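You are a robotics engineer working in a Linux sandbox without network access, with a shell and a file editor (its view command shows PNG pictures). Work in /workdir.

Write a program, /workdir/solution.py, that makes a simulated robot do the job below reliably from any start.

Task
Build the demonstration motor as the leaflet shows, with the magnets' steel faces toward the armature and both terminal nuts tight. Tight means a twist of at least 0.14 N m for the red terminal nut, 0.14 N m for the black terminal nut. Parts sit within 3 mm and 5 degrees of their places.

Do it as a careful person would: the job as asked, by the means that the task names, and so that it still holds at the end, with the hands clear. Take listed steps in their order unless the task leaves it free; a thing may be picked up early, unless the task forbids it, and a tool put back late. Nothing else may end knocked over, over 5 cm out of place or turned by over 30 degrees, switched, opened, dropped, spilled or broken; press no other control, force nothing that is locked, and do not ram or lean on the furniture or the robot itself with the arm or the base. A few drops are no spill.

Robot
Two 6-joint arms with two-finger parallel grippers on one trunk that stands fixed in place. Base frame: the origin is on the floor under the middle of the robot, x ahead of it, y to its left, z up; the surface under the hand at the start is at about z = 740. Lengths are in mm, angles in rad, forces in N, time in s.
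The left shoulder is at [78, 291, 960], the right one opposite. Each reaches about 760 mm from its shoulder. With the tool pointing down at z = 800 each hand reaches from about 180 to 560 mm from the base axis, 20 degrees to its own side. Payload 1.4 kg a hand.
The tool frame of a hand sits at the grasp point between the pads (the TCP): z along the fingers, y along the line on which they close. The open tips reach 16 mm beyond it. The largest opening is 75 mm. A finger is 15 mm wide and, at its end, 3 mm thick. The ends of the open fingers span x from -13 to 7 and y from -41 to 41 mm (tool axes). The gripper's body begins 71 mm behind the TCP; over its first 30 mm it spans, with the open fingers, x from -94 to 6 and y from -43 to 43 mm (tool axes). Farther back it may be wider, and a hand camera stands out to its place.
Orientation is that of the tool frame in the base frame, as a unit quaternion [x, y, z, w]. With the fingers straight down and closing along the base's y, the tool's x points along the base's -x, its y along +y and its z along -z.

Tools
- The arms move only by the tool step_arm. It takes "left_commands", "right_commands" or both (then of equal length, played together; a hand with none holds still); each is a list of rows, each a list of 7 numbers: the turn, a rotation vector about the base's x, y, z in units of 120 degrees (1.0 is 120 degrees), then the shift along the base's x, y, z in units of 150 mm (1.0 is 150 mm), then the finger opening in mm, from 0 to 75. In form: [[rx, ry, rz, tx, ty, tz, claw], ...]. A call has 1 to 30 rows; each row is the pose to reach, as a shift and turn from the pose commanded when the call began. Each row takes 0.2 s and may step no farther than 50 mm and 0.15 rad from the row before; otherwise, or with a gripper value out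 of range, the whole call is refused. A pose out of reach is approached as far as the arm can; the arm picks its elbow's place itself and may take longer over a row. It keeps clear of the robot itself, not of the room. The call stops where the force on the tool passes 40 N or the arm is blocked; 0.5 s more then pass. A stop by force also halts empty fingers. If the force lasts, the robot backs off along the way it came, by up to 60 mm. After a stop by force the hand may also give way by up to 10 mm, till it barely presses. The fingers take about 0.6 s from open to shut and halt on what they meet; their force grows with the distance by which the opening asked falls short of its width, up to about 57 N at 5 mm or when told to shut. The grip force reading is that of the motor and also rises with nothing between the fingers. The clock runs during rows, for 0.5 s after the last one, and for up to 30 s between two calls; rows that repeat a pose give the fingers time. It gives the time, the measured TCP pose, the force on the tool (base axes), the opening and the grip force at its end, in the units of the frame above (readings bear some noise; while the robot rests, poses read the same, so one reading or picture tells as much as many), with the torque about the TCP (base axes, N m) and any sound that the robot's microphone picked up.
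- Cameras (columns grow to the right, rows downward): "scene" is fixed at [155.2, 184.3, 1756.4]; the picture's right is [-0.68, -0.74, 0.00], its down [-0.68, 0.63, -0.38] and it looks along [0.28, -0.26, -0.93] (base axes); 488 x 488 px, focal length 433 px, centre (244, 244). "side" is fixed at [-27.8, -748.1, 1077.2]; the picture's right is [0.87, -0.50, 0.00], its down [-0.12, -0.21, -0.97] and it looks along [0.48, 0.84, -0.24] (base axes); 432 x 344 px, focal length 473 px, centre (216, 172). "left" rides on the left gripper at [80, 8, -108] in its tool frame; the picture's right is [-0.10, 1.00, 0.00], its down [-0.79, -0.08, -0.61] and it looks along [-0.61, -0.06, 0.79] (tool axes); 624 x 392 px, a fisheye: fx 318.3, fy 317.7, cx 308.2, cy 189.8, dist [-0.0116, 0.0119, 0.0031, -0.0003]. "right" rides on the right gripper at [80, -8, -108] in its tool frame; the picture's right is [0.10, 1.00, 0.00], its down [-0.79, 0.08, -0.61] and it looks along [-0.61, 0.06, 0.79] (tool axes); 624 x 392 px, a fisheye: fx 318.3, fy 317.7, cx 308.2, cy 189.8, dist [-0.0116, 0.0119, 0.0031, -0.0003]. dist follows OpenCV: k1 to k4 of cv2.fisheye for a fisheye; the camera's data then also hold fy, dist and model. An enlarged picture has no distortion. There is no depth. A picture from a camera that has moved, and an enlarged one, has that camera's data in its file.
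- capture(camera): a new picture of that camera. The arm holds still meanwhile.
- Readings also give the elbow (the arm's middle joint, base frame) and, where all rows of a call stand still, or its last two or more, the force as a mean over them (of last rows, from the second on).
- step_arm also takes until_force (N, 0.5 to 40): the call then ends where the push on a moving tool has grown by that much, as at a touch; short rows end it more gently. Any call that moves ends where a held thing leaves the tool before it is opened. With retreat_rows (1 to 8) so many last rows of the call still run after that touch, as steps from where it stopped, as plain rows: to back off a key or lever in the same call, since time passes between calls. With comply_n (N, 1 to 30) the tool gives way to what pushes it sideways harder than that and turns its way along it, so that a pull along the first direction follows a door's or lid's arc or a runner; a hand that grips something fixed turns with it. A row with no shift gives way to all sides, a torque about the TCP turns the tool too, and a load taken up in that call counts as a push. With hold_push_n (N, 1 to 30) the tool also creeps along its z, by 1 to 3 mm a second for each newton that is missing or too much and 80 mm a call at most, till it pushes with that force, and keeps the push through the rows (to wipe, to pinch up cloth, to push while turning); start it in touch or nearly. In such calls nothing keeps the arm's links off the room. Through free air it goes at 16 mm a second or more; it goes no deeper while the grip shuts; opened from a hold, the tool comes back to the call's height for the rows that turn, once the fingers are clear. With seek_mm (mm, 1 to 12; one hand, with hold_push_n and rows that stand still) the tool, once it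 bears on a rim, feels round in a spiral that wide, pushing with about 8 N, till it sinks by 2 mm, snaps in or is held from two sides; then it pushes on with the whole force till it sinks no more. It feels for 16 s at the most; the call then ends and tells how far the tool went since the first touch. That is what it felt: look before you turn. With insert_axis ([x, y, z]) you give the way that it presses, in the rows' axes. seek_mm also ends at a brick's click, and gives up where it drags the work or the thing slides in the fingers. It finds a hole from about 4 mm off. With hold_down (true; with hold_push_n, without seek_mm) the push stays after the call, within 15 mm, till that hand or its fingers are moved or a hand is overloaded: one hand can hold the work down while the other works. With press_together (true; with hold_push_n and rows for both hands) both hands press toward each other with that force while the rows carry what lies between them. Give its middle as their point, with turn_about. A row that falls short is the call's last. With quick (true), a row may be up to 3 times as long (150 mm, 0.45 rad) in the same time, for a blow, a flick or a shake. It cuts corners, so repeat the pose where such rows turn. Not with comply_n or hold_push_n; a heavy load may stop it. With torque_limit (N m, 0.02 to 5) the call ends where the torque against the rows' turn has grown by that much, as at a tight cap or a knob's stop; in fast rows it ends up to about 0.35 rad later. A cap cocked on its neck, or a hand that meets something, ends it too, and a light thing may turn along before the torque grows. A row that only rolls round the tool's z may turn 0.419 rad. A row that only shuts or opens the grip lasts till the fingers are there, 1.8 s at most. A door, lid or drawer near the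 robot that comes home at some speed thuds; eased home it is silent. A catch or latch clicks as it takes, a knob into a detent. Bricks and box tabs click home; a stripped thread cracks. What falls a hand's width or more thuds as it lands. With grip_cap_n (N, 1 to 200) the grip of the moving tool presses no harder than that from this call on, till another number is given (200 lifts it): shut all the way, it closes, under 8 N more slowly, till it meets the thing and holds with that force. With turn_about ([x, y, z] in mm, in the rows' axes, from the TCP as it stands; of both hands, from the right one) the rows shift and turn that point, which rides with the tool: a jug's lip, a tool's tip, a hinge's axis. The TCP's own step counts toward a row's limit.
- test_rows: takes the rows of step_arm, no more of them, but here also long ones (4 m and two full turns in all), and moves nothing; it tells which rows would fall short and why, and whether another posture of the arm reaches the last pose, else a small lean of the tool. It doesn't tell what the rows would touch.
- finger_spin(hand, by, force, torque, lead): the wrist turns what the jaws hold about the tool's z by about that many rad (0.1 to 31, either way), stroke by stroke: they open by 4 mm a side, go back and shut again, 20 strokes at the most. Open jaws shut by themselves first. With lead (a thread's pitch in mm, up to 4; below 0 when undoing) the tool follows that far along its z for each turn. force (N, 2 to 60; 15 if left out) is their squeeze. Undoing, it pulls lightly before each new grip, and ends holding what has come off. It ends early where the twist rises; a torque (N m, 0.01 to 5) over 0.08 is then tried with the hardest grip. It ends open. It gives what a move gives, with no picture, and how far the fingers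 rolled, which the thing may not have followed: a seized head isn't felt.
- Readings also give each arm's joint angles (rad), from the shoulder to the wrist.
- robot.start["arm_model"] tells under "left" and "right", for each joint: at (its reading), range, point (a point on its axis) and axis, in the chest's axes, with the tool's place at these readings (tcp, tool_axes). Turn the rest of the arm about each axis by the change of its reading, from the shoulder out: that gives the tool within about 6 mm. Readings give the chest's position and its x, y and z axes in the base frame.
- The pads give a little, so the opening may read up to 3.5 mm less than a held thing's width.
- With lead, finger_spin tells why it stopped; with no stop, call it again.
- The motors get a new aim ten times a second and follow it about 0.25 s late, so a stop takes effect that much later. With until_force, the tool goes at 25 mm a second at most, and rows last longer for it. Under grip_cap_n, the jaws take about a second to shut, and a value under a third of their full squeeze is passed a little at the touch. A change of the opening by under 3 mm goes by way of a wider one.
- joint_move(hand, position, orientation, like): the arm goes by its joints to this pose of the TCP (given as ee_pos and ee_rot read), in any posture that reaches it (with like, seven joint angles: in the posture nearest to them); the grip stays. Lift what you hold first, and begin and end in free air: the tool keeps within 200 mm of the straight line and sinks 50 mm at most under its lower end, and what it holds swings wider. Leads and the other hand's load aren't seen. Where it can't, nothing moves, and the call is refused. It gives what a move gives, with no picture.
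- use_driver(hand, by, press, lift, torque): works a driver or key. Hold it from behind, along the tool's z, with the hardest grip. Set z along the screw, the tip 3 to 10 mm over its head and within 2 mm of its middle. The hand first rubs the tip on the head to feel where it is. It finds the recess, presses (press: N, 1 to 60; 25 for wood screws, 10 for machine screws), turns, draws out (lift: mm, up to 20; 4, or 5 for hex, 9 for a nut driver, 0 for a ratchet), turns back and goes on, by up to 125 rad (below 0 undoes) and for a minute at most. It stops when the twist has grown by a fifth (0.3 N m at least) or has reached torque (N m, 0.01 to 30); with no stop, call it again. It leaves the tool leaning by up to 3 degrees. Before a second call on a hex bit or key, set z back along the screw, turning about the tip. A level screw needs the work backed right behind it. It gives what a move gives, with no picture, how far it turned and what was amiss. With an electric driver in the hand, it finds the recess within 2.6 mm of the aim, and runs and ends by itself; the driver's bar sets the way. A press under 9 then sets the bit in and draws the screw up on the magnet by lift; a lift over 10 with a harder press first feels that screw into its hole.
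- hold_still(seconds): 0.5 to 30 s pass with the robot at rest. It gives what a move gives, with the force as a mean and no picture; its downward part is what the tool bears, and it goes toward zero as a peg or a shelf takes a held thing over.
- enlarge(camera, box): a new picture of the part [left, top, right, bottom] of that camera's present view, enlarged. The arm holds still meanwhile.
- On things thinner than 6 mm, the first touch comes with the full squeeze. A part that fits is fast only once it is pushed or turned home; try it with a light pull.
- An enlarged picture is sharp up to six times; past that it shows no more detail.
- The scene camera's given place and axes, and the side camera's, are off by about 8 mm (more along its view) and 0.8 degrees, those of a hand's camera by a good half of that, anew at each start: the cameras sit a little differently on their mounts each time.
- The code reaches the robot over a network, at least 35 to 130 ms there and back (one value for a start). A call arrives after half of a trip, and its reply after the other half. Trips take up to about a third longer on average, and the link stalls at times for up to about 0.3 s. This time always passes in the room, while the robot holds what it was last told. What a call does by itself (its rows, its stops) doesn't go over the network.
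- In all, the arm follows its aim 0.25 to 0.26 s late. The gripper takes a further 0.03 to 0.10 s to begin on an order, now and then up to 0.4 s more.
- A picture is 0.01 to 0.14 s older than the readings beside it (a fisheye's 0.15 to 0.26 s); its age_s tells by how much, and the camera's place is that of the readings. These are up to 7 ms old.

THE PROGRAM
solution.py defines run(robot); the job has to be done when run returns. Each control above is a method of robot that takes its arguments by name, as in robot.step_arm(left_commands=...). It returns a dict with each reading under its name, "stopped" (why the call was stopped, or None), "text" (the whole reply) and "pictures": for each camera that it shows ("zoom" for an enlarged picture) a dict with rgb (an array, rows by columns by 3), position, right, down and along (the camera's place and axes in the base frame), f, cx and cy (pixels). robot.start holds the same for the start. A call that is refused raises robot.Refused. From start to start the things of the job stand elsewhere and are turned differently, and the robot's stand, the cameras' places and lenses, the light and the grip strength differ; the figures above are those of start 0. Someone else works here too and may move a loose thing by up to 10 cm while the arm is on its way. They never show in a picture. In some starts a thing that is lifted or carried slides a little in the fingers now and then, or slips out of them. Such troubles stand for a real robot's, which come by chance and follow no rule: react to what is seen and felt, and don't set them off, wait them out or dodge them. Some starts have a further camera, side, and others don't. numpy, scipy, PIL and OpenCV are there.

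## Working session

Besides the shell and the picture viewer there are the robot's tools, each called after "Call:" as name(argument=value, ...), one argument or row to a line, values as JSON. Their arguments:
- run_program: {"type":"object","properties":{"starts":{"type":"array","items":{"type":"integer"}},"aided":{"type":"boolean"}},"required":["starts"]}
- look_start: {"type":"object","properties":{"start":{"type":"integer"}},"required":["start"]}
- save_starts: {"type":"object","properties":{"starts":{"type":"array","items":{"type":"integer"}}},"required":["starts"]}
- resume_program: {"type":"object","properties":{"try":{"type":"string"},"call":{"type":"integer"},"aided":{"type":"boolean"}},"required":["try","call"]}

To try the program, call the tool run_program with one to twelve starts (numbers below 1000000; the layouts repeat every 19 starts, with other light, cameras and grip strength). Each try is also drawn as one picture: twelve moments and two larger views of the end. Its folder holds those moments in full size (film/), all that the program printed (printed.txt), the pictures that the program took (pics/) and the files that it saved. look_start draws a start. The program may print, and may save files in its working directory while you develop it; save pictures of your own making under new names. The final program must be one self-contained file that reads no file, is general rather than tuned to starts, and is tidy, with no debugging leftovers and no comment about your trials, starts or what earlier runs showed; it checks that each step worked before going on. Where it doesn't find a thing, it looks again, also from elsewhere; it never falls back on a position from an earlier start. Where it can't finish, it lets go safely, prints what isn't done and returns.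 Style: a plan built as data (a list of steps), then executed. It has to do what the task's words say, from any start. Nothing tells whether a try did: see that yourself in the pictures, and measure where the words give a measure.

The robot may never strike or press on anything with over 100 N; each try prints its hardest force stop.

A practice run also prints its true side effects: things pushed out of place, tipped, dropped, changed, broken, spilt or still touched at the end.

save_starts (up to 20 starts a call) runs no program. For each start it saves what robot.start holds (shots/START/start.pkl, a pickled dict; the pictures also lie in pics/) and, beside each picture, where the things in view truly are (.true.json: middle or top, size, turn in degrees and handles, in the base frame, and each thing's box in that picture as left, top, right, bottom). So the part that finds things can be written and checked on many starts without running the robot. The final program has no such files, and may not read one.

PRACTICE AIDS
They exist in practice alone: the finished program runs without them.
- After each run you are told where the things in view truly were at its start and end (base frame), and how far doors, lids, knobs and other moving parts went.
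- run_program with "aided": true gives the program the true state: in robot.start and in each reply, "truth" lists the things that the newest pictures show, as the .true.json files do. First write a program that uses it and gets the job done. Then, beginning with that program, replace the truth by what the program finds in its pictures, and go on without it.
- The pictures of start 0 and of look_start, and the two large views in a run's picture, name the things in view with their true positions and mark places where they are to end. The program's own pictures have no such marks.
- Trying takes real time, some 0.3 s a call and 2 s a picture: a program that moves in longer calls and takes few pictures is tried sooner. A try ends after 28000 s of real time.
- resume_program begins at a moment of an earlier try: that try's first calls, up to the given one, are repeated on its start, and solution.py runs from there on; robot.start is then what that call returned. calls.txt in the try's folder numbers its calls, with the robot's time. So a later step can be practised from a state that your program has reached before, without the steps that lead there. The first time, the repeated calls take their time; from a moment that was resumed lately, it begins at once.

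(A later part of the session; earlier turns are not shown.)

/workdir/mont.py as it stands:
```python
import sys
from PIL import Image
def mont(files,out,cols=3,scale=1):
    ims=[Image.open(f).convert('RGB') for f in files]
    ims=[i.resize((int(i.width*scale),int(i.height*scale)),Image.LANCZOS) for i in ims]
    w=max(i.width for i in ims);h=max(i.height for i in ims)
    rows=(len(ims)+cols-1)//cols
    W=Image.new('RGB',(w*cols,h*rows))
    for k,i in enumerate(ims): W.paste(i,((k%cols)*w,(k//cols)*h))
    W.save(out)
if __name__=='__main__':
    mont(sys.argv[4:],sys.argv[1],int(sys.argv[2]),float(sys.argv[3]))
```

```bash
cd /workdir; d=$(ls -d runs/* | tail -1); ls $d $d/pics | head -40; cat $d/printed.txt | cut -c1-900
```

```text
runs/003_start7:
calls.txt
film
film.png
log.pkl
pics
printed.txt
solution.py

runs/003_start7/pics:
000_left.json
000_left.png
000_right.json
000_right.png
000_scene.json
000_scene.png
000_side.json
000_side.png
002_right.json
002_right.png
005_right.json
005_right.png
006_zoom.json
006_zoom.png
008_right.json
008_right.png
009_zoom.json
009_zoom.png
066_right.json
066_right.png
067_zoom.json
067_zoom.png
069_right.json
069_right.png
070_zoom.json
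070_zoom.png
071_side.json
071_side.png
072_zoom.json
072_zoom.png
right [ 400. -100.  900.] err [-1.8 -2.5 -0.3] [ 0.23 -0.28  0.13] F [2.8, 2.8, 0.8] [0.02, 0.05, -0.04] None t 4.1 q [0.546, 0.665, 0.0, 1.255, 1.215, 1.571, -0.154] [] 1.31
time: 4.1
left_ee_pos: [287.7, 422.8, 960.9]
left_ee_rot: [-0.001, 1.0, 0.008, -0.002]
left_force: [-0.7, 0.1, -0.5]
left_moment: [0.0, -0.01, 0.03]
left_opening: 75.1
left_grasp_force: 0.0
left_joint angles: [-0.415, 0.099, 0.0, 1.798, 1.241, 1.587, -0.414]
left_elbow: [101.8, 319.7, 1221.2]
right_ee_pos: [398.2, -102.5, 899.7]
right_ee_rot: [-0.343, 0.939, 0.001, 0.003]
right_force: [2.8, 2.8, 0.8]
right_moment: [0.02, 0.05, -0.04]
right_opening: 74.9
right_grasp_force: 0.0
right_joint angles: [0.546, 0.665, 0.0, 1.255, 1.215, 1.571, -0.154]
right_elbow: [213.9, -206.9, 1167.4]
right joints allow a turn about the tool's z of: [2.269, -1.92]
chest position: [0.1, 0.1, 959.8]
chest axes: [[1.0, 0.0, 0.0], [0.0, 1.0, 0.0], [0.0, 0.0, 1.0]] ['stopped', 'text', 'time', 'left_ee_pos', 'left_ee_rot', 'left_force', 'left_moment', 'left_opening', 'left_grasp_force', 'left_joint angles', 'left_elbow', 'right_ee_pos', 'right_ee_rot', 'right_force', 'right_moment', 'right_opening', 'right_grasp_force', 'right_joint angles', 'right_elbow', "right joints allow a turn about the tool's z of", 'chest position', 'chest axes', 'truth', 'pictures']
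taken
right [400. -20. 850.] err [-2.8 -1.3  0.5] [0.18 0.19 0.24] F [-3.1, -3.3, -0.4] [-0.04, 0.01, -0.01] None t 5.5 q [0.691, 0.925, 0.0, 0.997, 1.22, 1.567, -0.012] [] 0.46
1.53 times; it has an f, cx and cy of its own
right [400. -20. 810.] err [-0.8  1.1  4. ] [ 0.44 -0.21  0.35] F [-0.5, -0.3, 1.0] [-0.05, 0.04, 0.03] None t 6.6 q [0.691, 0.963, 0.0, 1.07, 1.1, 1.567, -0.01] [] 0.35
small steps
right [401. -20. 810.] err [-0.9  0.4  3.8] [ 0.44 -0.21  0.24] F [-0.6, -0.4, 0.6] [0.0, 0.01, -0.03] None t 7.4 q [0.689, 0.963, 0.0, 1.07, 1.1, 1.567, -0.012] [] 0.27
right [402. -20. 810.] err [-1.4  0.7  1.9] [ 0.4  -0.1   0.13] F [-0.9, -0.3, 0.3] [0.0, -0.01, -0.01] None t 8.2 q [0.689, 0.972, 0.0, 1.063, 1.101, 1.567, -0.012] [] 0.25
right [403. -20. 810.] err [-0.9  0.3  1.5] [ 0.4  -0.1   0.13] F [-5.5, -3.7, -0.2] [0.01, -0.03, -0.02] None t 8.9 q [0.686, 0.976, 0.0, 1.058, 1.103, 1.567, -0.012] [] 0.25
right [404. -20. 810.] err [-1.2  1.1  2.7] [ 0.48 -0.31  0.13] F [-1.6, -1.4, 0.1] [0.01, -0.06, -0.02] None t 9.7 q [0.688, 0.977, 0.0, 1.049, 1.105, 1.567, -0.012] [] 0.27
right [405. -20. 810.] err [0.  1.1 2.2] [ 0.48 -0.31  0.13] F [-0.8, -0.9, 0.5] [-0.02, -0.02, 0.01] None t 10.5 q [0.684, 0.986, 0.0, 1.035, 1.112, 1.567, -0.016] [] 0.26
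right [406. -20. 810.] err [-1.   1.2  2.2] [ 0.48 -0.31  0.13] F [-1.4, -1.4, -0.4] [0.02, -0.01, -0.03] None t 11.2 q [0.684, 0.986, 0.0, 1.035, 1.11, 1.567, -0.016] [] 0.25
right [408. -20. 810.] err [-0.6  0.9  2.2] [ 0.59 -0.27  0.13] F [-1.6, -0.7, 0.1] [0.01, -0.03, -0.01] None t 12.0 q [0.681, 0.995, 0.0, 1.019, 1.119, 1.567, -0.021] [] 0.42
right [410. -20. 810.] err [-0.4  1.3  3. ] [ 0.59 -0.27  0.13] F [-1.5, -1.3, 0.3] [0.0, -0.04, 0.01] None t 12.8 q [0.679, 1.004, 0.0, 1.0, 1.127, 1.567, -0.023] [] 0.26
right [408. -20. 810.] err [0.1 0.2 2.2] [ 0.29 -0.14 -0.12] F [3.6, 2.5, -1.2] [0.03, 0.03, 0.0] None t 13.5 q [0.679, 1.002, 0.0, 1.007, 1.127, 1.569, -0.017] [] 0.28
right [406. -20. 810.] err [-2.5 -0.3 -1.6] [-0.01  0.36  0.13] F [2.5, 1.9, 0.1] [-0.04, 0.01, 0.01] None t 14.3 q [0.684, 1.0, 0.0, 1.026, 1.122, 1.567, -0.016] [] 0.25
right [404. -20. 810.] err [-1.3 -1.1 -2. ] [-0.05  0.47 -0.01] F [3.2, 2.6, -0.2] [0.01, 0.04, 0.01] None t 15.0 q [0.682, 0.997, 0.0, 1.037, 1.115, 1.567, -0.016] [] 0.26
right [402. -20. 810.] err [-1.7 -2.3 -2.8] [-0.2   0.54 -0.01] F [1.4, 1.7, -0.7] [0.01, 0.01, 0.03] None t 15.8 q [0.684, 0.988, 0.0, 1.058, 1.107, 1.567, -0.014] [] 0.26
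right [400. -20. 810.] err [-1.6 -2.  -2.8] [-0.2   0.54 -0.01] F [1.3, 1.8, 0.4] [-0.04, 0.05, 0.0] None t 16.5 q [0.688, 0.979, 0.0, 1.072, 1.1, 1.567, -0.01] [] 0.29
right [398. -20. 810.] err [-0.6 -2.3 -1.9] [-0.24  0.65 -0.12] F [2.0, 0.8, -1.1] [0.01, 0.05, 0.01] None t 17.3 q [0.688, 0.974, 0.0, 1.079, 1.1, 1.567, -0.009] [] 0.4
right [396. -20. 810.] err [-0.7 -2.2 -2.9] [-0.2   0.54 -0.12] F [1.7, 0.2, -1.0] [-0.04, 0.02, -0.01] None t 18.1 q [0.691, 0.967, 0.0, 1.096, 1.087, 1.567, -0.005] [] 0.26
right [394. -20. 810.] err [-0.9 -1.5 -2.1] [-0.2   0.54 -0.12] F [3.9, 2.5, -0.2] [-0.01, -0.01, -0.01] None t 18.8 q [0.695, 0.958, 0.0, 1.108, 1.082, 1.567, -0.002] [] 0.26
right [400. -19. 810.] err [0.3 1.1 3.2] [ 0.48 -0.31 -0.27] F [-3.1, -1.8, -1.0] [0.01, 0.02, -0.05] None t 19.6 q [0.691, 0.967, 0.0, 1.066, 1.096, 1.567, -0.002] [] 0.26
right [400. -18. 810.] err [0.2 0.3 1.6] [ 0.44 -0.21 -0.23] F [-1.3, -1.8, -0.5] [0.02, 0.0, -0.02] None t 20.3 q [0.693, 0.972, 0.0, 1.063, 1.096, 1.567, -0.002] [] 0.25
right [400. -17. 810.] err [-0.1  1.2  1.9] [ 0.44 -0.21 -0.12] F [-1.6, -0.3, -0.9] [0.02, -0.06, -0.02] None t 21.1 q [0.696, 0.977, 0.0, 1.054, 1.103, 1.567, -0.002] [] 0.26
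right [400. -16. 810.] err [0.7 0.1 1.7] [ 0.44 -0.21 -0.12] F [-2.5, -3.2, -0.5] [0.06, 0.01, 0.03] None t 21.9 q [0.695, 0.983, 0.0, 1.044, 1.108, 1.567, -0.002] [] 0.31
right [400. -14. 810.] err [ 0.8 -0.2  2.1] [ 0.29 -0.14 -0.12] F [-4.2, -3.2, 0.2] [0.05, -0.02, -0.01] None t 22.6 q [0.696, 0.99, 0.0, 1.03, 1.115, 1.567, 0.0] [] 0.43
right [400. -12. 810.] err [ 0.8 -0.5  2.1] [ 0.48 -0.31 -0.12] F [-0.9, -1.2, -0.3] [-0.03, 0.0, 0.01] None t 23.4 q [0.7, 0.991, 0.0, 1.028, 1.115, 1.567, 0.003] [] 0.32
right [400. -10. 810.] err [ 1.5 -0.2  2. ] [ 0.44 -0.21 -0.12] F [0.9, -0.3, -1.3] [0.03, -0.05, 0.03] None t 24.1 q [0.702, 1.004, 0.0, 1.005, 1.126, 1.567, 0.005] [] 0.28
right [400. -12. 810.] err [2.  1.7 1.9] [ 0.48 -0.31 -0.23] F [3.9, 3.0, 0.3] [-0.04, 0.0, 0.01] None t 24.9 q [0.7, 1.002, 0.0, 1.007, 1.124, 1.567, 0.005] [] 0.28
right [400. -14. 810.] err [ 0.1  0.5 -1.5] [ 0.07  0.15 -0.23] F [2.0, 1.9, -0.1] [-0.04, 0.05, -0.01] None t 25.7 q [0.698, 1.002, 0.0, 1.023, 1.117, 1.567, 0.005] [] 0.27
right [400. -16. 810.] err [ 0.   1.6 -2. ] [ 0.03  0.25 -0.23] F [0.4, 2.0, -0.2] [-0.05, 0.04, 0.0] None t 26.4 q [0.698, 1.002, 0.0, 1.025, 1.119, 1.567, 0.003] [] 0.26
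right [400. -18. 810.] err [-1.9 -0.5 -2.5] [-0.2   0.54 -0.23] F [2.1, 2.8, -0.3] [0.0, 0.07, 0.0] None t 27.2 q [0.693, 0.991, 0.0, 1.051, 1.11, 1.567, -0.002] [] 0.29
right [400. -20. 810.] err [-2.6 -0.2 -2.7] [-0.2   0.54 -0.23] F [2.6, 3.4, -1.0] [-0.01, 0.04, -0.03] None t 27.9 q [0.691, 0.981, 0.0, 1.07, 1.101, 1.567, -0.003] [] 0.41
right [400. -22. 810.] err [-3.2  0.4 -2.7] [-0.24  0.65 -0.23] F [1.8, 1.1, -0.4] [0.03, 0.02, -0.04] None t 28.7 q [0.689, 0.976, 0.0, 1.079, 1.096, 1.567, -0.005] [] 0.26
right [400. -24. 810.] err [-2.9  0.3 -2.6] [-0.2   0.54 -0.23] F [1.9, 0.8, -0.2] [-0.06, 0.02, 0.04] None t 29.5 q [0.686, 0.969, 0.0, 1.091, 1.091, 1.567, -0.009] [] 0.26
right [400. -26. 810.] err [-2.9  0.3 -2. ] [-0.05  0.47 -0.23] F [4.8, 3.8, -1.0] [-0.03, 0.04, -0.04] None t 30.4 q [0.682, 0.96, 0.0, 1.105, 1.084, 1.567, -0.012] [] 0.32
right [400. -20. 816.] err [-1.5 -1.4 -0.8] [ 0.07  0.15 -0.12] F [-1.4, -0.8, 0.4] [0.01, -0.01, 0.01] None t 31.2 q [0.688, 0.962, 0.0, 1.072, 1.11, 1.567, -0.007] [] 0.29
right [400. -20. 817.] err [-1.2 -1.4 -0.8] [ 0.18  0.19 -0.12] F [0.0, -0.4, 0.3] [-0.02, -0.03, -0.05] None t 32.0 q [0.688, 0.962, 0.0, 1.068, 1.114, 1.567, -0.009] [] 0.27
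right [400. -20. 818.] err [-1.2 -1.4 -1.8] [ 0.18  0.19 -0.12] F [-0.8, -0.8, -1.5] [0.01, -0.01, 0.0] None t 32.8 q [0.688, 0.962, 0.0, 1.068, 1.112, 1.567, -0.009] [] 0.25
right [400. -20. 819.] err [ 0.5 -0.3  0.1] [ 0.29 -0.14 -0.12] F [1.2, 1.2, 0.1] [0.0, -0.01, 0.0] None t 33.5 q [0.688, 0.962, 0.0, 1.056, 1.119, 1.567, -0.009] [] 0.42
right [400. -20. 821.] err [-0.9 -0.7 -1.9] [ 0.18  0.19 -0.12] F [-3.1, -3.6, -1.2] [0.02, -0.07, 0.03] None t 34.3 q [0.689, 0.962, 0.0, 1.054, 1.126, 1.567, -0.007] [] 0.26
right [400. -20. 823.] err [ 0.2 -0.7 -1.5] [ 0.22  0.08 -0.12] F [-0.6, -0.9, -0.2] [-0.01, 0.02, -0.03] None t 35.0 q [0.688, 0.962, 0.0, 1.044, 1.134, 1.567, -0.009] [] 0.26
right [400. -20. 825.] err [-0.2 -1.1 -3. ] [ 0.07  0.15 -0.23] F [-0.5, -1.1, -0.3] [0.02, -0.03, -0.02] None t 35.8 q [0.688, 0.962, 0.0, 1.044, 1.138, 1.567, -0.009] [] 0.26
right [400. -20. 823.] err [ 0.4 -0.3 -0.4] [ 0.22  0.08 -0.12] F [-0.3, -0.1, 0.0] [0.03, 0.02, 0.0] None t 36.6 q [0.688, 0.963, 0.0, 1.038, 1.138, 1.567, -0.009] [] 0.26
right [400. -20. 821.] err [ 0.6 -0.1  1.9] [ 0.25 -0.03 -0.12] F [2.4, 2.4, 0.3] [-0.02, 0.02, -0.03] None t 37.3 q [0.688, 0.962, 0.0, 1.04, 1.136, 1.567, -0.009] [] 0.26
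right [400. -20. 819.] err [0.8 0.1 3.2] [ 0.25 -0.03 -0.12] F [0.5, 0.3, 0.4] [0.02, 0.02, 0.0] None t 38.1 q [0.688, 0.962, 0.0, 1.04, 1.134, 1.567, -0.009] [] 0.28
right [400. -20. 817.] err [ 0.1 -0.6  2.4] [ 0.25 -0.03 -0.12] F [1.4, 0.7, 0.4] [-0.05, 0.03, 0.0] None t 38.8 q [0.688, 0.962, 0.0, 1.054, 1.124, 1.567, -0.009] [] 0.41
right [400. -20. 815.] err [0.9 0.  3.9] [ 0.44 -0.21 -0.12] F [0.4, 1.1, 0.7] [0.0, 0.04, 0.01] None t 39.6 q [0.688, 0.963, 0.0, 1.054, 1.119, 1.567, -0.009] [] 0.29
right [400. -20. 813.] err [0.  0.1 2.8] [ 0.4  -0.1  -0.12] F [0.3, 0.0, 0.6] [-0.03, 0.0, 0.01] None t 40.4 q [0.689, 0.962, 0.0, 1.066, 1.107, 1.567, -0.007] [] 0.27
right [400. -20. 811.] err [-0.3  0.5  3.7] [ 0.44 -0.21 -0.12] F [0.3, 0.3, -0.8] [0.01, 0.01, 0.01] None t 41.1 q [0.689, 0.965, 0.0, 1.066, 1.103, 1.567, -0.007] [] 0.26
right [400. -20. 809.] err [-0.4  0.5  3.2] [ 0.25 -0.03 -0.12] F [-1.3, -1.2, 0.3] [0.03, 0.01, 0.01] None t 41.9 q [0.689, 0.97, 0.0, 1.068, 1.101, 1.567, -0.007] [] 0.25
time: 45.5
left_ee_pos: [287.9, 422.4, 960.9]
left_ee_rot: [0.0, 1.0, 0.008, -0.002]
left_force: [-0.6, 0.5, -0.6]
left_mean force: [-0.03, -0.1, -0.02]
left_moment: [-0.01, -0.01, 0.03]
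left_opening: 75.1
left_grasp_force: 0.1
left_joint angles: [-0.415, 0.099, 0.0, 1.798, 1.241, 1.587, -0.414]
left_elbow: [101.8, 319.7, 1221.2]
right_ee_pos: [399.8, -19.7, 812.3]
right_ee_rot: [-0.341, 0.94, 0.002, 0.001]
right_force: [0.1, -0.6, -0.1]
right_mean force: [-0.45, -0.49, 0.19]
right_moment: [0.01, 0.03, -0.02]
right_opening: 74.9
right_grasp_force: 0.0
right_joint angles: [0.689, 0.97, 0.0, 1.068, 1.101, 1.567, -0.007]
right_elbow: [240.9, -146.7, 1112.0]
chest position: [0.1, 0.1, 959.8]
chest axes: [[1.0, 0.0, 0.0], [0.0, 1.0, 0.0], [0.0, 0.0, 1.0]]
{'stopped': None, 'text': 'right hand would fall short: row 1 (row 1: joint 4 at its end (1 is at the shoulder); short by 245.0 mm and 0.0 rad; no clear posture reaches the last pose from here)', 'right hand would fall short': 'row 1 (row 1: joint 4 at its end (1 is at the shoulder); short by 245.0 mm and 0.0 rad; no clear posture reaches the last pose from here)', 'truth': [{'name': 'motor base', 'centre': [398.0, -11.0, 760.0], 'size': [190.0, 140.0, 41.0], 'yaw': 4.0, 'tilt': 0, 'foot_top_z': [740.0, 781.0]}, {'name': 'armature', 'centre': [640.0, 165.0, 774.0], 'size': [156.0, 40.0, 40.0], 'yaw': -90.0, 'tilt': 11, 'foot_top_z': [751.0, 797.0]}, {'name': 'bearing post', 'centre': [520.0, 180.0, 771.0], 'size': [8.0, 26.0, 54.0], 'yaw': -90.0, 'tilt': 0, 'foot_top_z': [744.0, 798.0]}, {'name': 'red field magnet', 'centre': [508.0, -272.0, 770.0], 'size': [36.0, 16.0, 60.0], 'yaw': -46
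right [400. -20. 830.] err [ 0.1  1.9 -3. ] [-0.23  0.23  0.11] F [3.1, 1.7, 0.1] [-0.01, 0.01, 0.0] None t 47.3 q [0.634, 0.925, 0.0, 1.091, 1.129, 1.571, 0.632] [] 0.6
right [400. -20. 830.] err [ 0.2 -0.7 -1.8] [0.05 0.57 0.25] F [1.7, 0.2, 0.2] [-0.01, 0.1, 0.03] None t 48.9 q [0.754, 0.55, 0.0, 1.766, 0.433, 1.911, 0.682] [] 0.52
```

```bash
cd /workdir; d=runs/003_start7/pics; python3 mont.py pics/m.png 3 1 $d/002_right.png $d/005_right.png $d/006_zoom.png $d/008_right.png $d/009_zoom.png $d/066_right.png $d/067_zoom.png $d/069_right.png $d/070_zoom.png $d/071_side.png $d/072_zoom.png; cat $d/008_right.json $d/009_zoom.json; python3 -c "
from PIL import Image
print(Image.open('$d/009_zoom.png').size)"
```

```text
{"position": [343.0, -77.4, 921.5], "right": [-0.7179, 0.6961, 0.0026], "down": [0.5481, 0.5628, 0.6188], "along": [0.4293, 0.4456, -0.7856], "f": 318.3, "cx": 308.2, "cy": 189.8, "fy": 317.7, "dist": [-0.0116, 0.0119, 0.0031, -0.0003], "model": "fisheye", "age_s": 0.227}{"position": [343.1, -77.5, 921.5], "right": [-0.7178, 0.6962, 0.0026], "down": [0.5482, 0.5628, 0.6188], "along": [0.4294, 0.4455, -0.7856], "f": 487.7, "cx": 307.5, "cy": 455.0, "age_s": 0.254}(624, 624)
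```

View /workdir/pics/m.png

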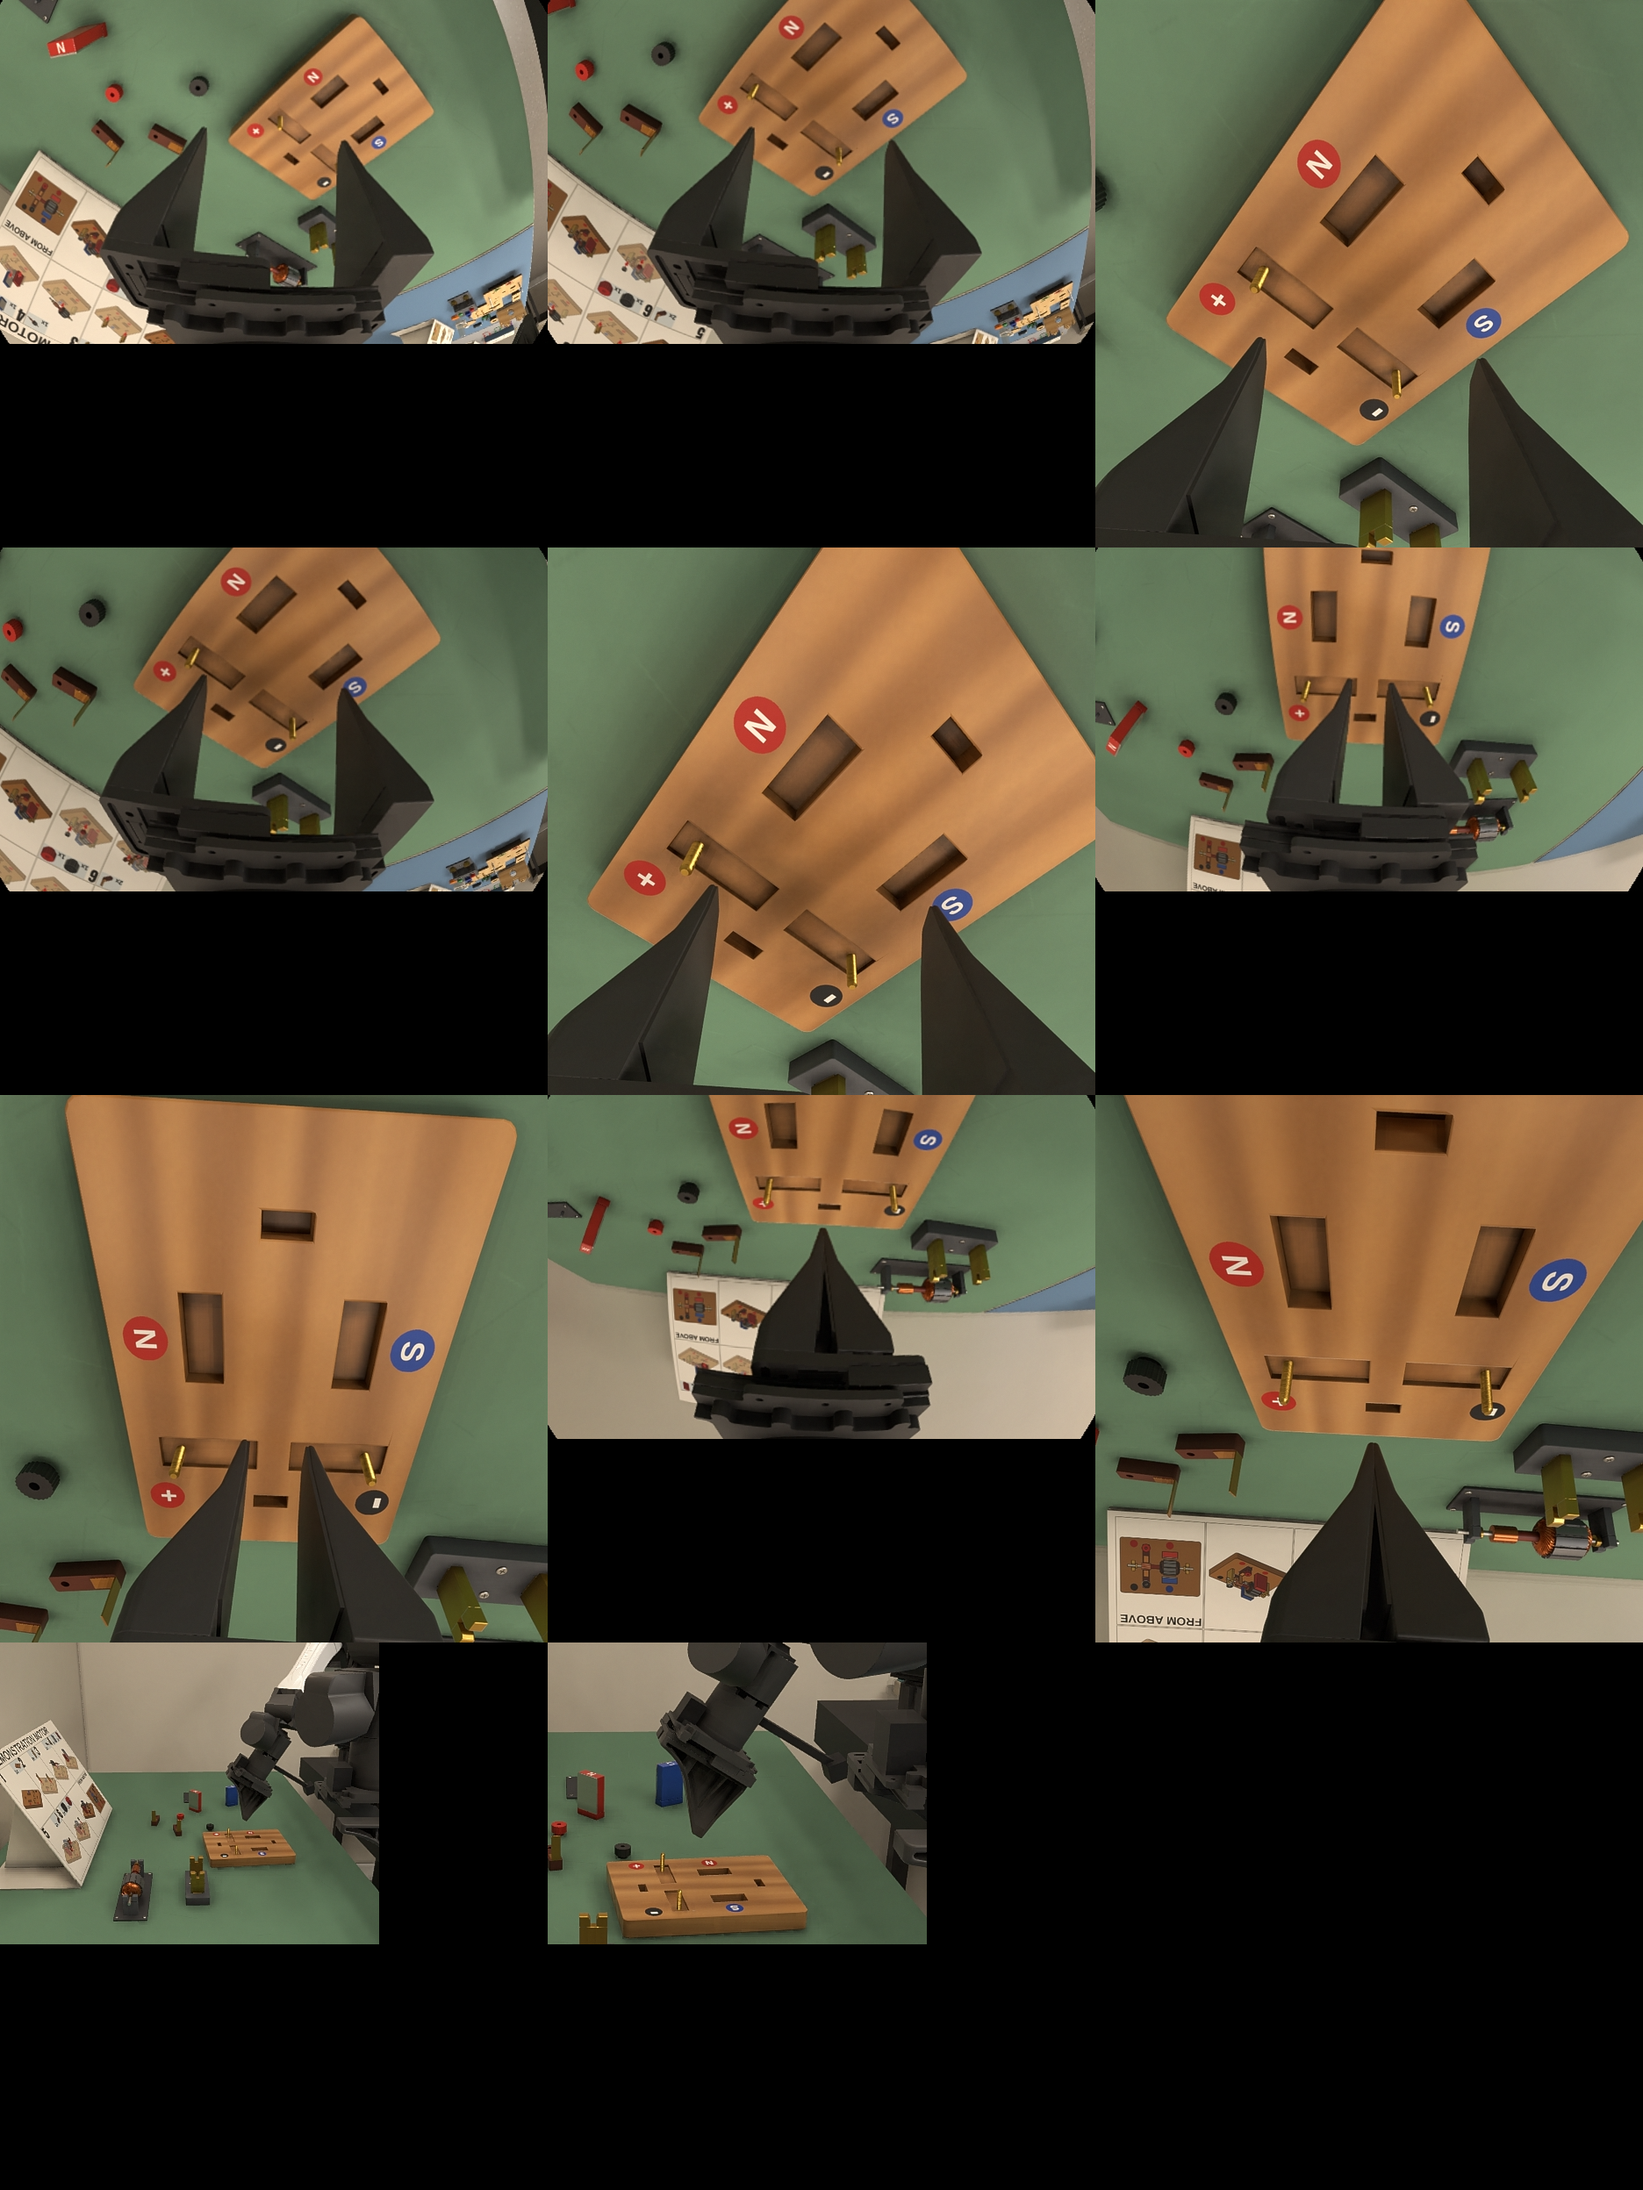

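```bash
mkdir -p /workdir/src; cd /workdir; cat > src/a_kin.py <<'EOF'
import numpy as np
import cv2
from scipy import ndimage
from scipy.spatial.transform import Rotation

HANDS = ('left', 'right')
TABLE = 740.0
UP = np.array([0.0, 0.0, 1.0])


# ----------------------------------------------------------------------------
# Rigid poses (4 x 4 matrices, mm)
# ----------------------------------------------------------------------------

def pose(p=(0, 0, 0), rot=None):
    T = np.eye(4)
    T[:3, 3] = p
    if rot is not None:
        T[:3, :3] = rot
    return T


def turn(v):
    return Rotation.from_rotvec(v).as_matrix()


def turn_of(rot):
    return Rotation.from_matrix(rot).as_rotvec()


def flat(x, y, yaw, z=TABLE):
    return pose((x, y, z), turn((0, 0, yaw)))


def yaw_of(T):
    return np.arctan2(T[1, 0] - T[0, 1], T[0, 0] + T[1, 1])


def inv(T):
    out = np.zeros_like(T)
    rot = np.swapaxes(T[..., :3, :3], -1, -2)
    out[..., :3, :3] = rot
    out[..., :3, 3] = -(rot @ T[..., :3, 3:])[..., 0]
    out[..., 3, 3] = 1
    return out


def apply(T, pts):
    return np.asarray(pts, float) @ np.swapaxes(T[..., :3, :3], -1, -2) + (
        T[:3, 3] if T.ndim == 2 else T[..., None, :3, 3])


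def nudge(v):
    """The pose of a shift v[:3] and a turn v[3:]."""
    return pose(v[:3], turn(v[3:]))


def gap(A, B):
    """The shift and turn, in A's own axes, that lead from A to B."""
    D = inv(A) @ B
    return np.r_[D[:3, 3], turn_of(D[:3, :3])]


def lifted(T, dz):
    out = T.copy()
    out[..., 2, 3] += dz
    return out


def wrap(a):
    return (a + np.pi) % (2 * np.pi) - np.pi


def unit(v):
    v = np.asarray(v, float)
    return v / np.maximum(np.linalg.norm(v, axis=-1, keepdims=True), 1e-12)


def tool_rot(yaw, lean=0.0, roll=0.0):
    """Fingers down, the camera behind as seen along yaw; lean tips the fingers forward."""
    return turn((0, 0, yaw)) @ turn((0, -lean, 0)) @ turn((roll, 0, 0)) @ np.diag([-1.0, 1.0, -1.0])


# ----------------------------------------------------------------------------
# Arm kinematics
# ----------------------------------------------------------------------------

class Chain:
    """The six moving joints of an arm, from the robot's own description."""

    MOVING = [0, 1, 3, 4, 5, 6]

    def __init__(self, model, chest):
        self.axes = unit(np.array(model['axis'])[self.MOVING])
        self.points = np.array(model['point'], float)[self.MOVING] + chest
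        self.range = np.array(model['range'])[self.MOVING]
        self.home = pose(np.array(model['tcp']) + chest,
                         Rotation.from_matrix(np.array(model['tool_axes']).T).as_matrix())
        for j, angle in enumerate(np.array(model['at'])[self.MOVING]):
            back = self.joint(j, -angle)
            self.axes[j + 1:] = self.axes[j + 1:] @ back[:3, :3].T
            self.points[j + 1:] = apply(back, self.points[j + 1:])
            self.home = back @ self.home
        self.axes = np.round(self.axes)
        self.home[:3, :3] = np.round(self.home[:3, :3])
        p = self.points
        self.foot = np.array([p[0, 0], p[0, 1], p[1, 2]])
        wrist = np.array([p[5, 0], p[4, 1], p[4, 2]])
        self.tool_offset = apply(inv(self.home), wrist)
        self.shoulder_out = p[1, 0] - p[0, 0]
        self.links = [np.linalg.norm(v) for v in (p[2] - p[1], p[3] - p[2], wrist - p[3])]
        self.crook = np.arctan2(p[2, 0] - p[3, 0], p[3, 2] - p[2, 2])

    def joint(self, j, angle):
        rot = turn(self.axes[j] * angle)
        return pose(self.points[j] - rot @ self.points[j], rot)

    def frames(self, q):
        out = [np.eye(4)]
        for j in range(6):
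            out.append(out[-1] @ self.joint(j, q[j]))
        return out

    def forward(self, q):
        return self.frames(q)[-1] @ self.home

    def jacobian(self, q):
        """Shift of the TCP and turn of the tool, in base axes, for each joint."""
        frames = self.frames(q)
        tcp = (frames[-1] @ self.home)[:3, 3]
        axes = np.array([frames[j][:3, :3] @ self.axes[j] for j in range(6)])
        points = np.array([apply(frames[j], self.points[j]) for j in range(6)])
        return np.c_[np.cross(axes, tcp - points), axes].T

    def inverse(self, T):
        """Elbow-up joint angles for poses T, and how far (rad) they keep from the nearest limit."""
        x, z = T[..., :3, 0], T[..., :3, 2]
        w = T[..., :3, 3] + T[..., :3, :3] @ self.tool_offset - self.foot
        heading = np.arctan2(w[..., 1], w[..., 0])
        c, s = np.cos(heading), np.sin(heading)
        side = self.axes[0, 2]
        z_out, z_across = c * z[..., 0] + s * z[..., 1], c * z[..., 1] - s * z[..., 0]
        pitch = np.arctan2(z_out, z[..., 2]) % (2 * np.pi)
        q5 = np.arccos(np.clip(side * z_across, -1, 1))
        hinge = np.stack([np.cos(pitch) * c, np.cos(pitch) * s, -np.sin(pitch)], -1)
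        q6 = side * np.arctan2((np.cross(hinge, x) * z).sum(-1), (hinge * x).sum(-1))
        a, b, d = self.links
        out = np.hypot(w[..., 0], w[..., 1]) - self.shoulder_out - d * np.sin(pitch)
        up = w[..., 2] - d * np.cos(pitch)
        cos_bend = (out ** 2 + up ** 2 - a * a - b * b) / (2 * a * b)
        bend = np.arccos(np.clip(cos_bend, -1, 1))
        q2 = np.arctan2(out, up) - np.arctan2(b * np.sin(bend), a + b * np.cos(bend))
        q3 = bend + self.crook
        q = np.stack([side * heading, q2, q3, pitch - q2 - q3, q5, q6], -1)
        room = np.minimum(q - self.range[:, 0], self.range[:, 1] - q).min(-1)
        return q, np.minimum(room, 0.5 * (bend - 0.25) + np.minimum(1 - cos_bend, 0))
EOF
python3 - <<'EOF'
import sys,pickle; sys.path.insert(0,'src')
from a_kin import *
np.set_printoptions(precision=3,suppress=True)
d=pickle.load(open('shots/7/start.pkl','rb'))
for h in HANDS:
    c=Chain(d['arm_model'][h],np.array(d['chest position']))
    print(c.tool_offset,c.links,c.crook)
    for i in range(3):
        q=np.array([.3,.7,1.3,.9,1.5,0])+np.random.randn(6)*.3
        print(q,c.inverse(c.forward(q)))
L=pickle.load(open('runs/003_start7/log.pkl','rb'))
for cam,box,r in L[:3]: print(cam,box,[k for k in r])
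EOF
cat > exp1.py <<'EOF'

import pickle, time
def run(robot):
    st=robot.start
    ch={h:Chain(st['arm_model'][h],np.array(st['chest position'])) for h in HANDS}
    rd=lambda r,h: pose(r[h+'_ee_pos'],Rotation.from_quat(r[h+'_ee_rot']).as_matrix())
    cmd={h:rd(st,h) for h in HANDS}
    last={'r':st}
    log=[]
    def move(h,T,op=75):
        T0=cmd[h];dp=T[:3,3]-T0[:3,3]
        q0=ch[h].inverse(T0)[0];q1=ch[h].inverse(T)[0]
        n=int(max(1,np.ceil(np.linalg.norm(dp)/35),np.ceil(np.abs(q1-q0).sum()/0.13)))
        path=[ch[h].forward(q0+(q1-q0)*(i+1)/n) for i in range(n)]
        for i,P in enumerate(path): P[2,3]=max(P[2,3],min(T0[2,3],T[2,3]))
        path+=[T]*2
        while path:
            part,path=path[:28],path[28:]
            T0=cmd[h]
            rows=[list(turn_of(P[:3,:3]@T0[:3,:3].T)/np.radians(120))+list((P[:3,3]-T0[:3,3])/150)+[op] for P in part]
            r=robot.step_arm(**{h+'_commands':rows})
            cmd[h]=part[-1]
            if r['stopped']: print('STOP',r['stopped'])
        last['r']=r
        return r
    def pic(tag,cam,box=None):
        r=robot.capture(camera=cam) if box is None else robot.enlarge(camera=cam,box=box)
        p=r['pictures']['zoom' if box else cam]
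        log.append(dict(tag=tag,cam=cam,box=box,pic=p,read={k:v for k,v in last['r'].items() if k not in('pictures','text','truth','arm_model')},cmd=dict(cmd)))
    things=st['truth']
    base=[t for t in things if t['name']=='motor base'][0]
    bc=np.array(base['centre'])
    rng=np.random.default_rng(0)
    park={h:pose((200,s*520,950),tool_rot(s*0.9)) for h,s in zip(HANDS,(1,-1))}
    for h in HANDS: move(h,park[h])
    sc=st['pictures']['scene']
    v=bc-sc['position'];u=np.array([v@sc['right'],v@sc['down']])/(v@sc['along'])*sc['f']+244
    w=135*sc['f']/(v@sc['along'])
    pic('scene','scene',[int(u[0]-w),int(u[1]-w),int(u[0]+w),int(u[1]+w)])
    for h in HANDS:
        k=0
        poses=[]
        while len(poses)<30:
            rot=tool_rot(rng.uniform(-2.8,2.8),rng.uniform(-.3,.6),rng.uniform(-.35,.35))
            look=rot@unit([-.35,0,1.])
            cam=np.array([bc[0],bc[1],758])+np.r_[rng.uniform(-40,40,2),0]-look*rng.uniform(200,330)
            T=pose(cam-rot@[80,0,-108],rot)
            q,m=ch[h].inverse(T)
            if m>.08 and T[2,3]>835 and T[0,3]>230: poses.append((q[5],T))
        poses.sort(key=lambda a:a[0])
        poses=poses[::2]+poses[1::2][::-1]
        for _,T in poses:
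            move(h,T)
            pic('base',h,[130,0,490,260])
        T=pose((bc[0]-30,bc[1],820),tool_rot(0.7 if h=='right' else -0.7))
        move(h,lifted(T,60));move(h,T)
        for i in range(14):
            T2=T.copy();T2[:3,3]+=rng.uniform(-4,4,3)
            move(h,T2)
            pic('small',h,[130,0,490,260])
        move(h,lifted(T,100))
        move(h,park[h])
    pickle.dump((st['arm_model'],things,log),open('log.pkl','wb'))
EOF
cat src/a_kin.py exp1.py > solution.py
```

```text
[ -44.09     0.08  -166.291] [np.float64(264.0160222410755), np.float64(252.17244100020122), np.float64(73.99691947420466)] 0.23999685378360933
[0.086 0.948 1.312 0.741 1.397 0.285] (array([0.086, 0.948, 1.311, 0.741, 1.397, 0.285]), np.float64(0.41053131911471685))
[ 0.193  0.166  1.337  0.612  1.827 -0.606] (array([ 0.193,  0.167,  1.336,  0.613,  1.827, -0.607]), np.float64(0.4229844341121236))
[ 0.128  0.559  1.036  1.336  1.318 -0.396] (array([ 0.128,  0.56 ,  1.035,  1.337,  1.318, -0.397]), np.float64(0.19921234220771633))
[ -43.919    0.01  -166.34 ] [np.float64(263.9514159840783), np.float64(252.23292806451747), np.float64(73.9880324864169)] 0.24026243183286258
[0.322 0.76  1.557 0.767 1.093 0.027] (array([0.322, 0.76 , 1.557, 0.767, 1.093, 0.027]), np.float64(0.5335656415737188))
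[0.003 0.314 1.555 1.037 1.29  0.116] (array([0.003, 0.314, 1.555, 1.037, 1.29 , 0.116]), np.float64(0.4992541660939336))
[ 0.459  0.277  1.022  0.278  1.63  -0.411] (array([ 0.459,  0.277,  1.022,  0.278,  1.63 , -0.411]), np.float64(0.26578333539211063))
right None ['stopped', 'text', 'taken', 'truth', 'pictures']
right None ['stopped', 'text', 'taken', 'truth', 'pictures']
right [150, 0, 470, 240] ['stopped', 'text', '1.53 times; it has an f, cx and cy of its own', 'truth', 'pictures']
```

Call:
run_program(
  starts=[7,9],
  aided=true,
)

```text
start 7: the program ran to its end; ended at 319 s after 193 calls; force stops 0; side effects: none; picture: runs/004_start7/film.png
truly, at the start (base frame, mm): motor base middle [398.0, -11.0, 760.0], turned 4.0 degrees; armature middle [640.0, 165.0, 774.0], turned -90.0 degrees; bearing post middle [520.0, 180.0, 771.0], turned -90.0 degrees; red field magnet middle [508.0, -272.0, 770.0], turned -46.0 degrees; brush holder middle [618.0, -187.0, 762.0], turned -8.0 degrees; bearing post middle [520.0, 120.0, 771.0], turned -90.0 degrees; blue field magnet middle [396.0, -314.0, 770.0], turned -153.0 degrees; brush holder middle [559.0, -122.0, 762.0], turned 11.0 degrees; red terminal nut middle [551.0, -209.0, 747.0], turned 174.0 degrees; black terminal nut middle [474.0, -136.0, 747.0], turned -135.0 degrees
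truly, at the end (base frame, mm): motor base middle [398.0, -11.0, 760.0], turned 4.0 degrees; armature middle [640.0, 165.0, 774.0], turned -90.0 degrees; bearing post middle [520.0, 180.0, 771.0], turned -90.0 degrees; red field magnet middle [508.0, -272.0, 770.0], turned -46.0 degrees; brush holder middle [618.0, -187.0, 762.0], turned -8.0 degrees; bearing post middle [520.0, 120.0, 771.0], turned -90.0 degrees; blue field magnet middle [396.0, -314.0, 770.0], turned -153.0 degrees; brush holder middle [559.0, -122.0, 762.0], turned 11.0 degrees; red terminal nut middle [551.0, -209.0, 747.0], turned 174.0 degrees; black terminal nut middle [474.0, -136.0, 747.0], turned -135.0 degrees; feeder deck middle [285.0, 910.0, 785.0], turned -90.0 degrees

start 9: the program ran to its end; ended at 330 s after 193 calls; force stops 0; side effects: none; picture: runs/004_start9/film.png
truly, at the start (base frame, mm): motor base middle [394.0, -55.0, 760.0], turned -162.0 degrees; armature middle [640.0, 115.0, 774.0], turned -90.0 degrees; bearing post middle [520.0, 130.0, 771.0], turned -90.0 degrees; red field magnet middle [396.0, -195.0, 770.0], turned 51.0 degrees; brush holder middle [673.0, -308.0, 762.0], turned 42.0 degrees; bearing post middle [520.0, 70.0, 771.0], turned -90.0 degrees; blue field magnet middle [674.0, -393.0, 770.0], turned -142.0 degrees; brush holder middle [413.0, -370.0, 762.0], turned 9.0 degrees; red terminal nut middle [546.0, -343.0, 747.0], turned -92.0 degrees; black terminal nut middle [620.0, -236.0, 747.0], turned -119.0 degrees
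truly, at the end (base frame, mm): motor base middle [394.0, -55.0, 760.0], turned -162.0 degrees; armature middle [640.0, 115.0, 774.0], turned -90.0 degrees; bearing post middle [520.0, 130.0, 771.0], turned -90.0 degrees; red field magnet middle [396.0, -195.0, 770.0], turned 51.0 degrees; brush holder middle [673.0, -308.0, 762.0], turned 42.0 degrees; bearing post middle [520.0, 70.0, 771.0], turned -90.0 degrees; blue field magnet middle [674.0, -393.0, 770.0], turned -142.0 degrees; brush holder middle [413.0, -370.0, 762.0], turned 9.0 degrees; red terminal nut middle [546.0, -343.0, 747.0], turned -92.0 degrees; black terminal nut middle [620.0, -236.0, 747.0], turned -119.0 degrees; feeder deck middle [285.0, 860.0, 785.0], turned -90.0 degrees
```

```bash
cd /workdir; ls runs; tail -n 5 runs/*/printed.txt | cut -c1-200 | tail -12
```

```text
002_start7
003_start7
004_start7
004_start9
[0, 0, 432, 344] {'position': array([ 548.4,  847.6, 1187.3]), 'right': array([-0.9998,  0.0222,  0.    ]), 'down': array([ 0.0073,  0.3294, -0.9442]), 'along': array([-0.0209, -0.9439, -0.3295]), 'f'

==> runs/003_start7/printed.txt <==
chest position: [0.1, 0.1, 959.8]
chest axes: [[1.0, 0.0, 0.0], [0.0, 1.0, 0.0], [0.0, 0.0, 1.0]]
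{'stopped': None, 'text': 'right hand would fall short: row 1 (row 1: joint 4 at its end (1 is at the shoulder); short by 245.0 mm and 0.0 rad; no clear posture reaches the last pose from here)', 'rig
right [400. -20. 830.] err [ 0.1  1.9 -3. ] [-0.23  0.23  0.11] F [3.1, 1.7, 0.1] [-0.01, 0.01, 0.0] None t 47.3 q [0.634, 0.925, 0.0, 1.091, 1.129, 1.571, 0.632] [] 0.6
right [400. -20. 830.] err [ 0.2 -0.7 -1.8] [0.05 0.57 0.25] F [1.7, 0.2, 0.2] [-0.01, 0.1, 0.03] None t 48.9 q [0.754, 0.55, 0.0, 1.766, 0.433, 1.911, 0.682] [] 0.52

==> runs/004_start7/printed.txt <==

==> runs/004_start9/printed.txt <==
```

```bash
cd /workdir; cat > rect.py <<'EOF'
import sys,pickle; sys.path.insert(0,'src')
from a_kin import *
from PIL import Image
am,things,log=pickle.load(open('runs/004_start9/log.pkl','rb'))
p=log[0]['pic'];print(p['f'],p['rgb'].shape)
im=p['rgb'].astype(np.float32)
m=((im[...,0]>im[...,1]*1.15)).astype(np.uint8)
cs,_=cv2.findContours(m,cv2.RETR_EXTERNAL,cv2.CHAIN_APPROX_NONE)
c=max(cs,key=cv2.contourArea)[:,0]+.5
d=np.c_[(c-[p['cx'],p['cy']])/p['f'],np.ones(len(c))]@np.array([p['right'],p['down'],p['along']])
P=p['position']+d*((758-p['position'][2])/d[:,2])[:,None]
(cx,cy),(w,h),a=cv2.minAreaRect(P[:,:2].astype(np.float32));print(cx,cy,w,h,a)
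a=np.radians(a if w>h else a+90)
if np.cos(a-np.radians(-162))<0:a+=np.pi
S=6
xs,ys=np.meshgrid((np.arange(210*S)+.5)/S-105,80-(np.arange(160*S)+.5)/S)
W=apply(flat(cx,cy,a,758),np.stack([xs,ys,0*xs],-1).reshape(-1,3))-p['position']
u=(W@p['right']/(W@p['along'])*p['f']+p['cx']-.5).reshape(xs.shape);v=(W@p['down']/(W@p['along'])*p['f']+p['cy']-.5).reshape(xs.shape)
o=cv2.remap(p['rgb'],u.astype(np.float32),v.astype(np.float32),cv2.INTER_CUBIC)
for x in range(-100,101,10):
    cv2.line(o,(int((x+105)*S),0),(int((x+105)*S),15),(255,255,255));cv2.putText(o,str(x),(int((x+105)*S)-10,28),0,.4,(255,255,255))
for y in range(-70,71,10):
    cv2.line(o,(0,int((80-y)*S)),(15,int((80-y)*S)),(255,255,255));cv2.putText(o,str(y),(18,int((80-y)*S)+4),0,.4,(255,255,255))
Image.fromarray(o).save('pics/m.png')
EOF
python3 rect.py
```

```text
1932.2 (488, 488, 3)
378.88067626953125 -60.407859802246094 191.40261840820312 141.48948669433594 17.694562911987305
```

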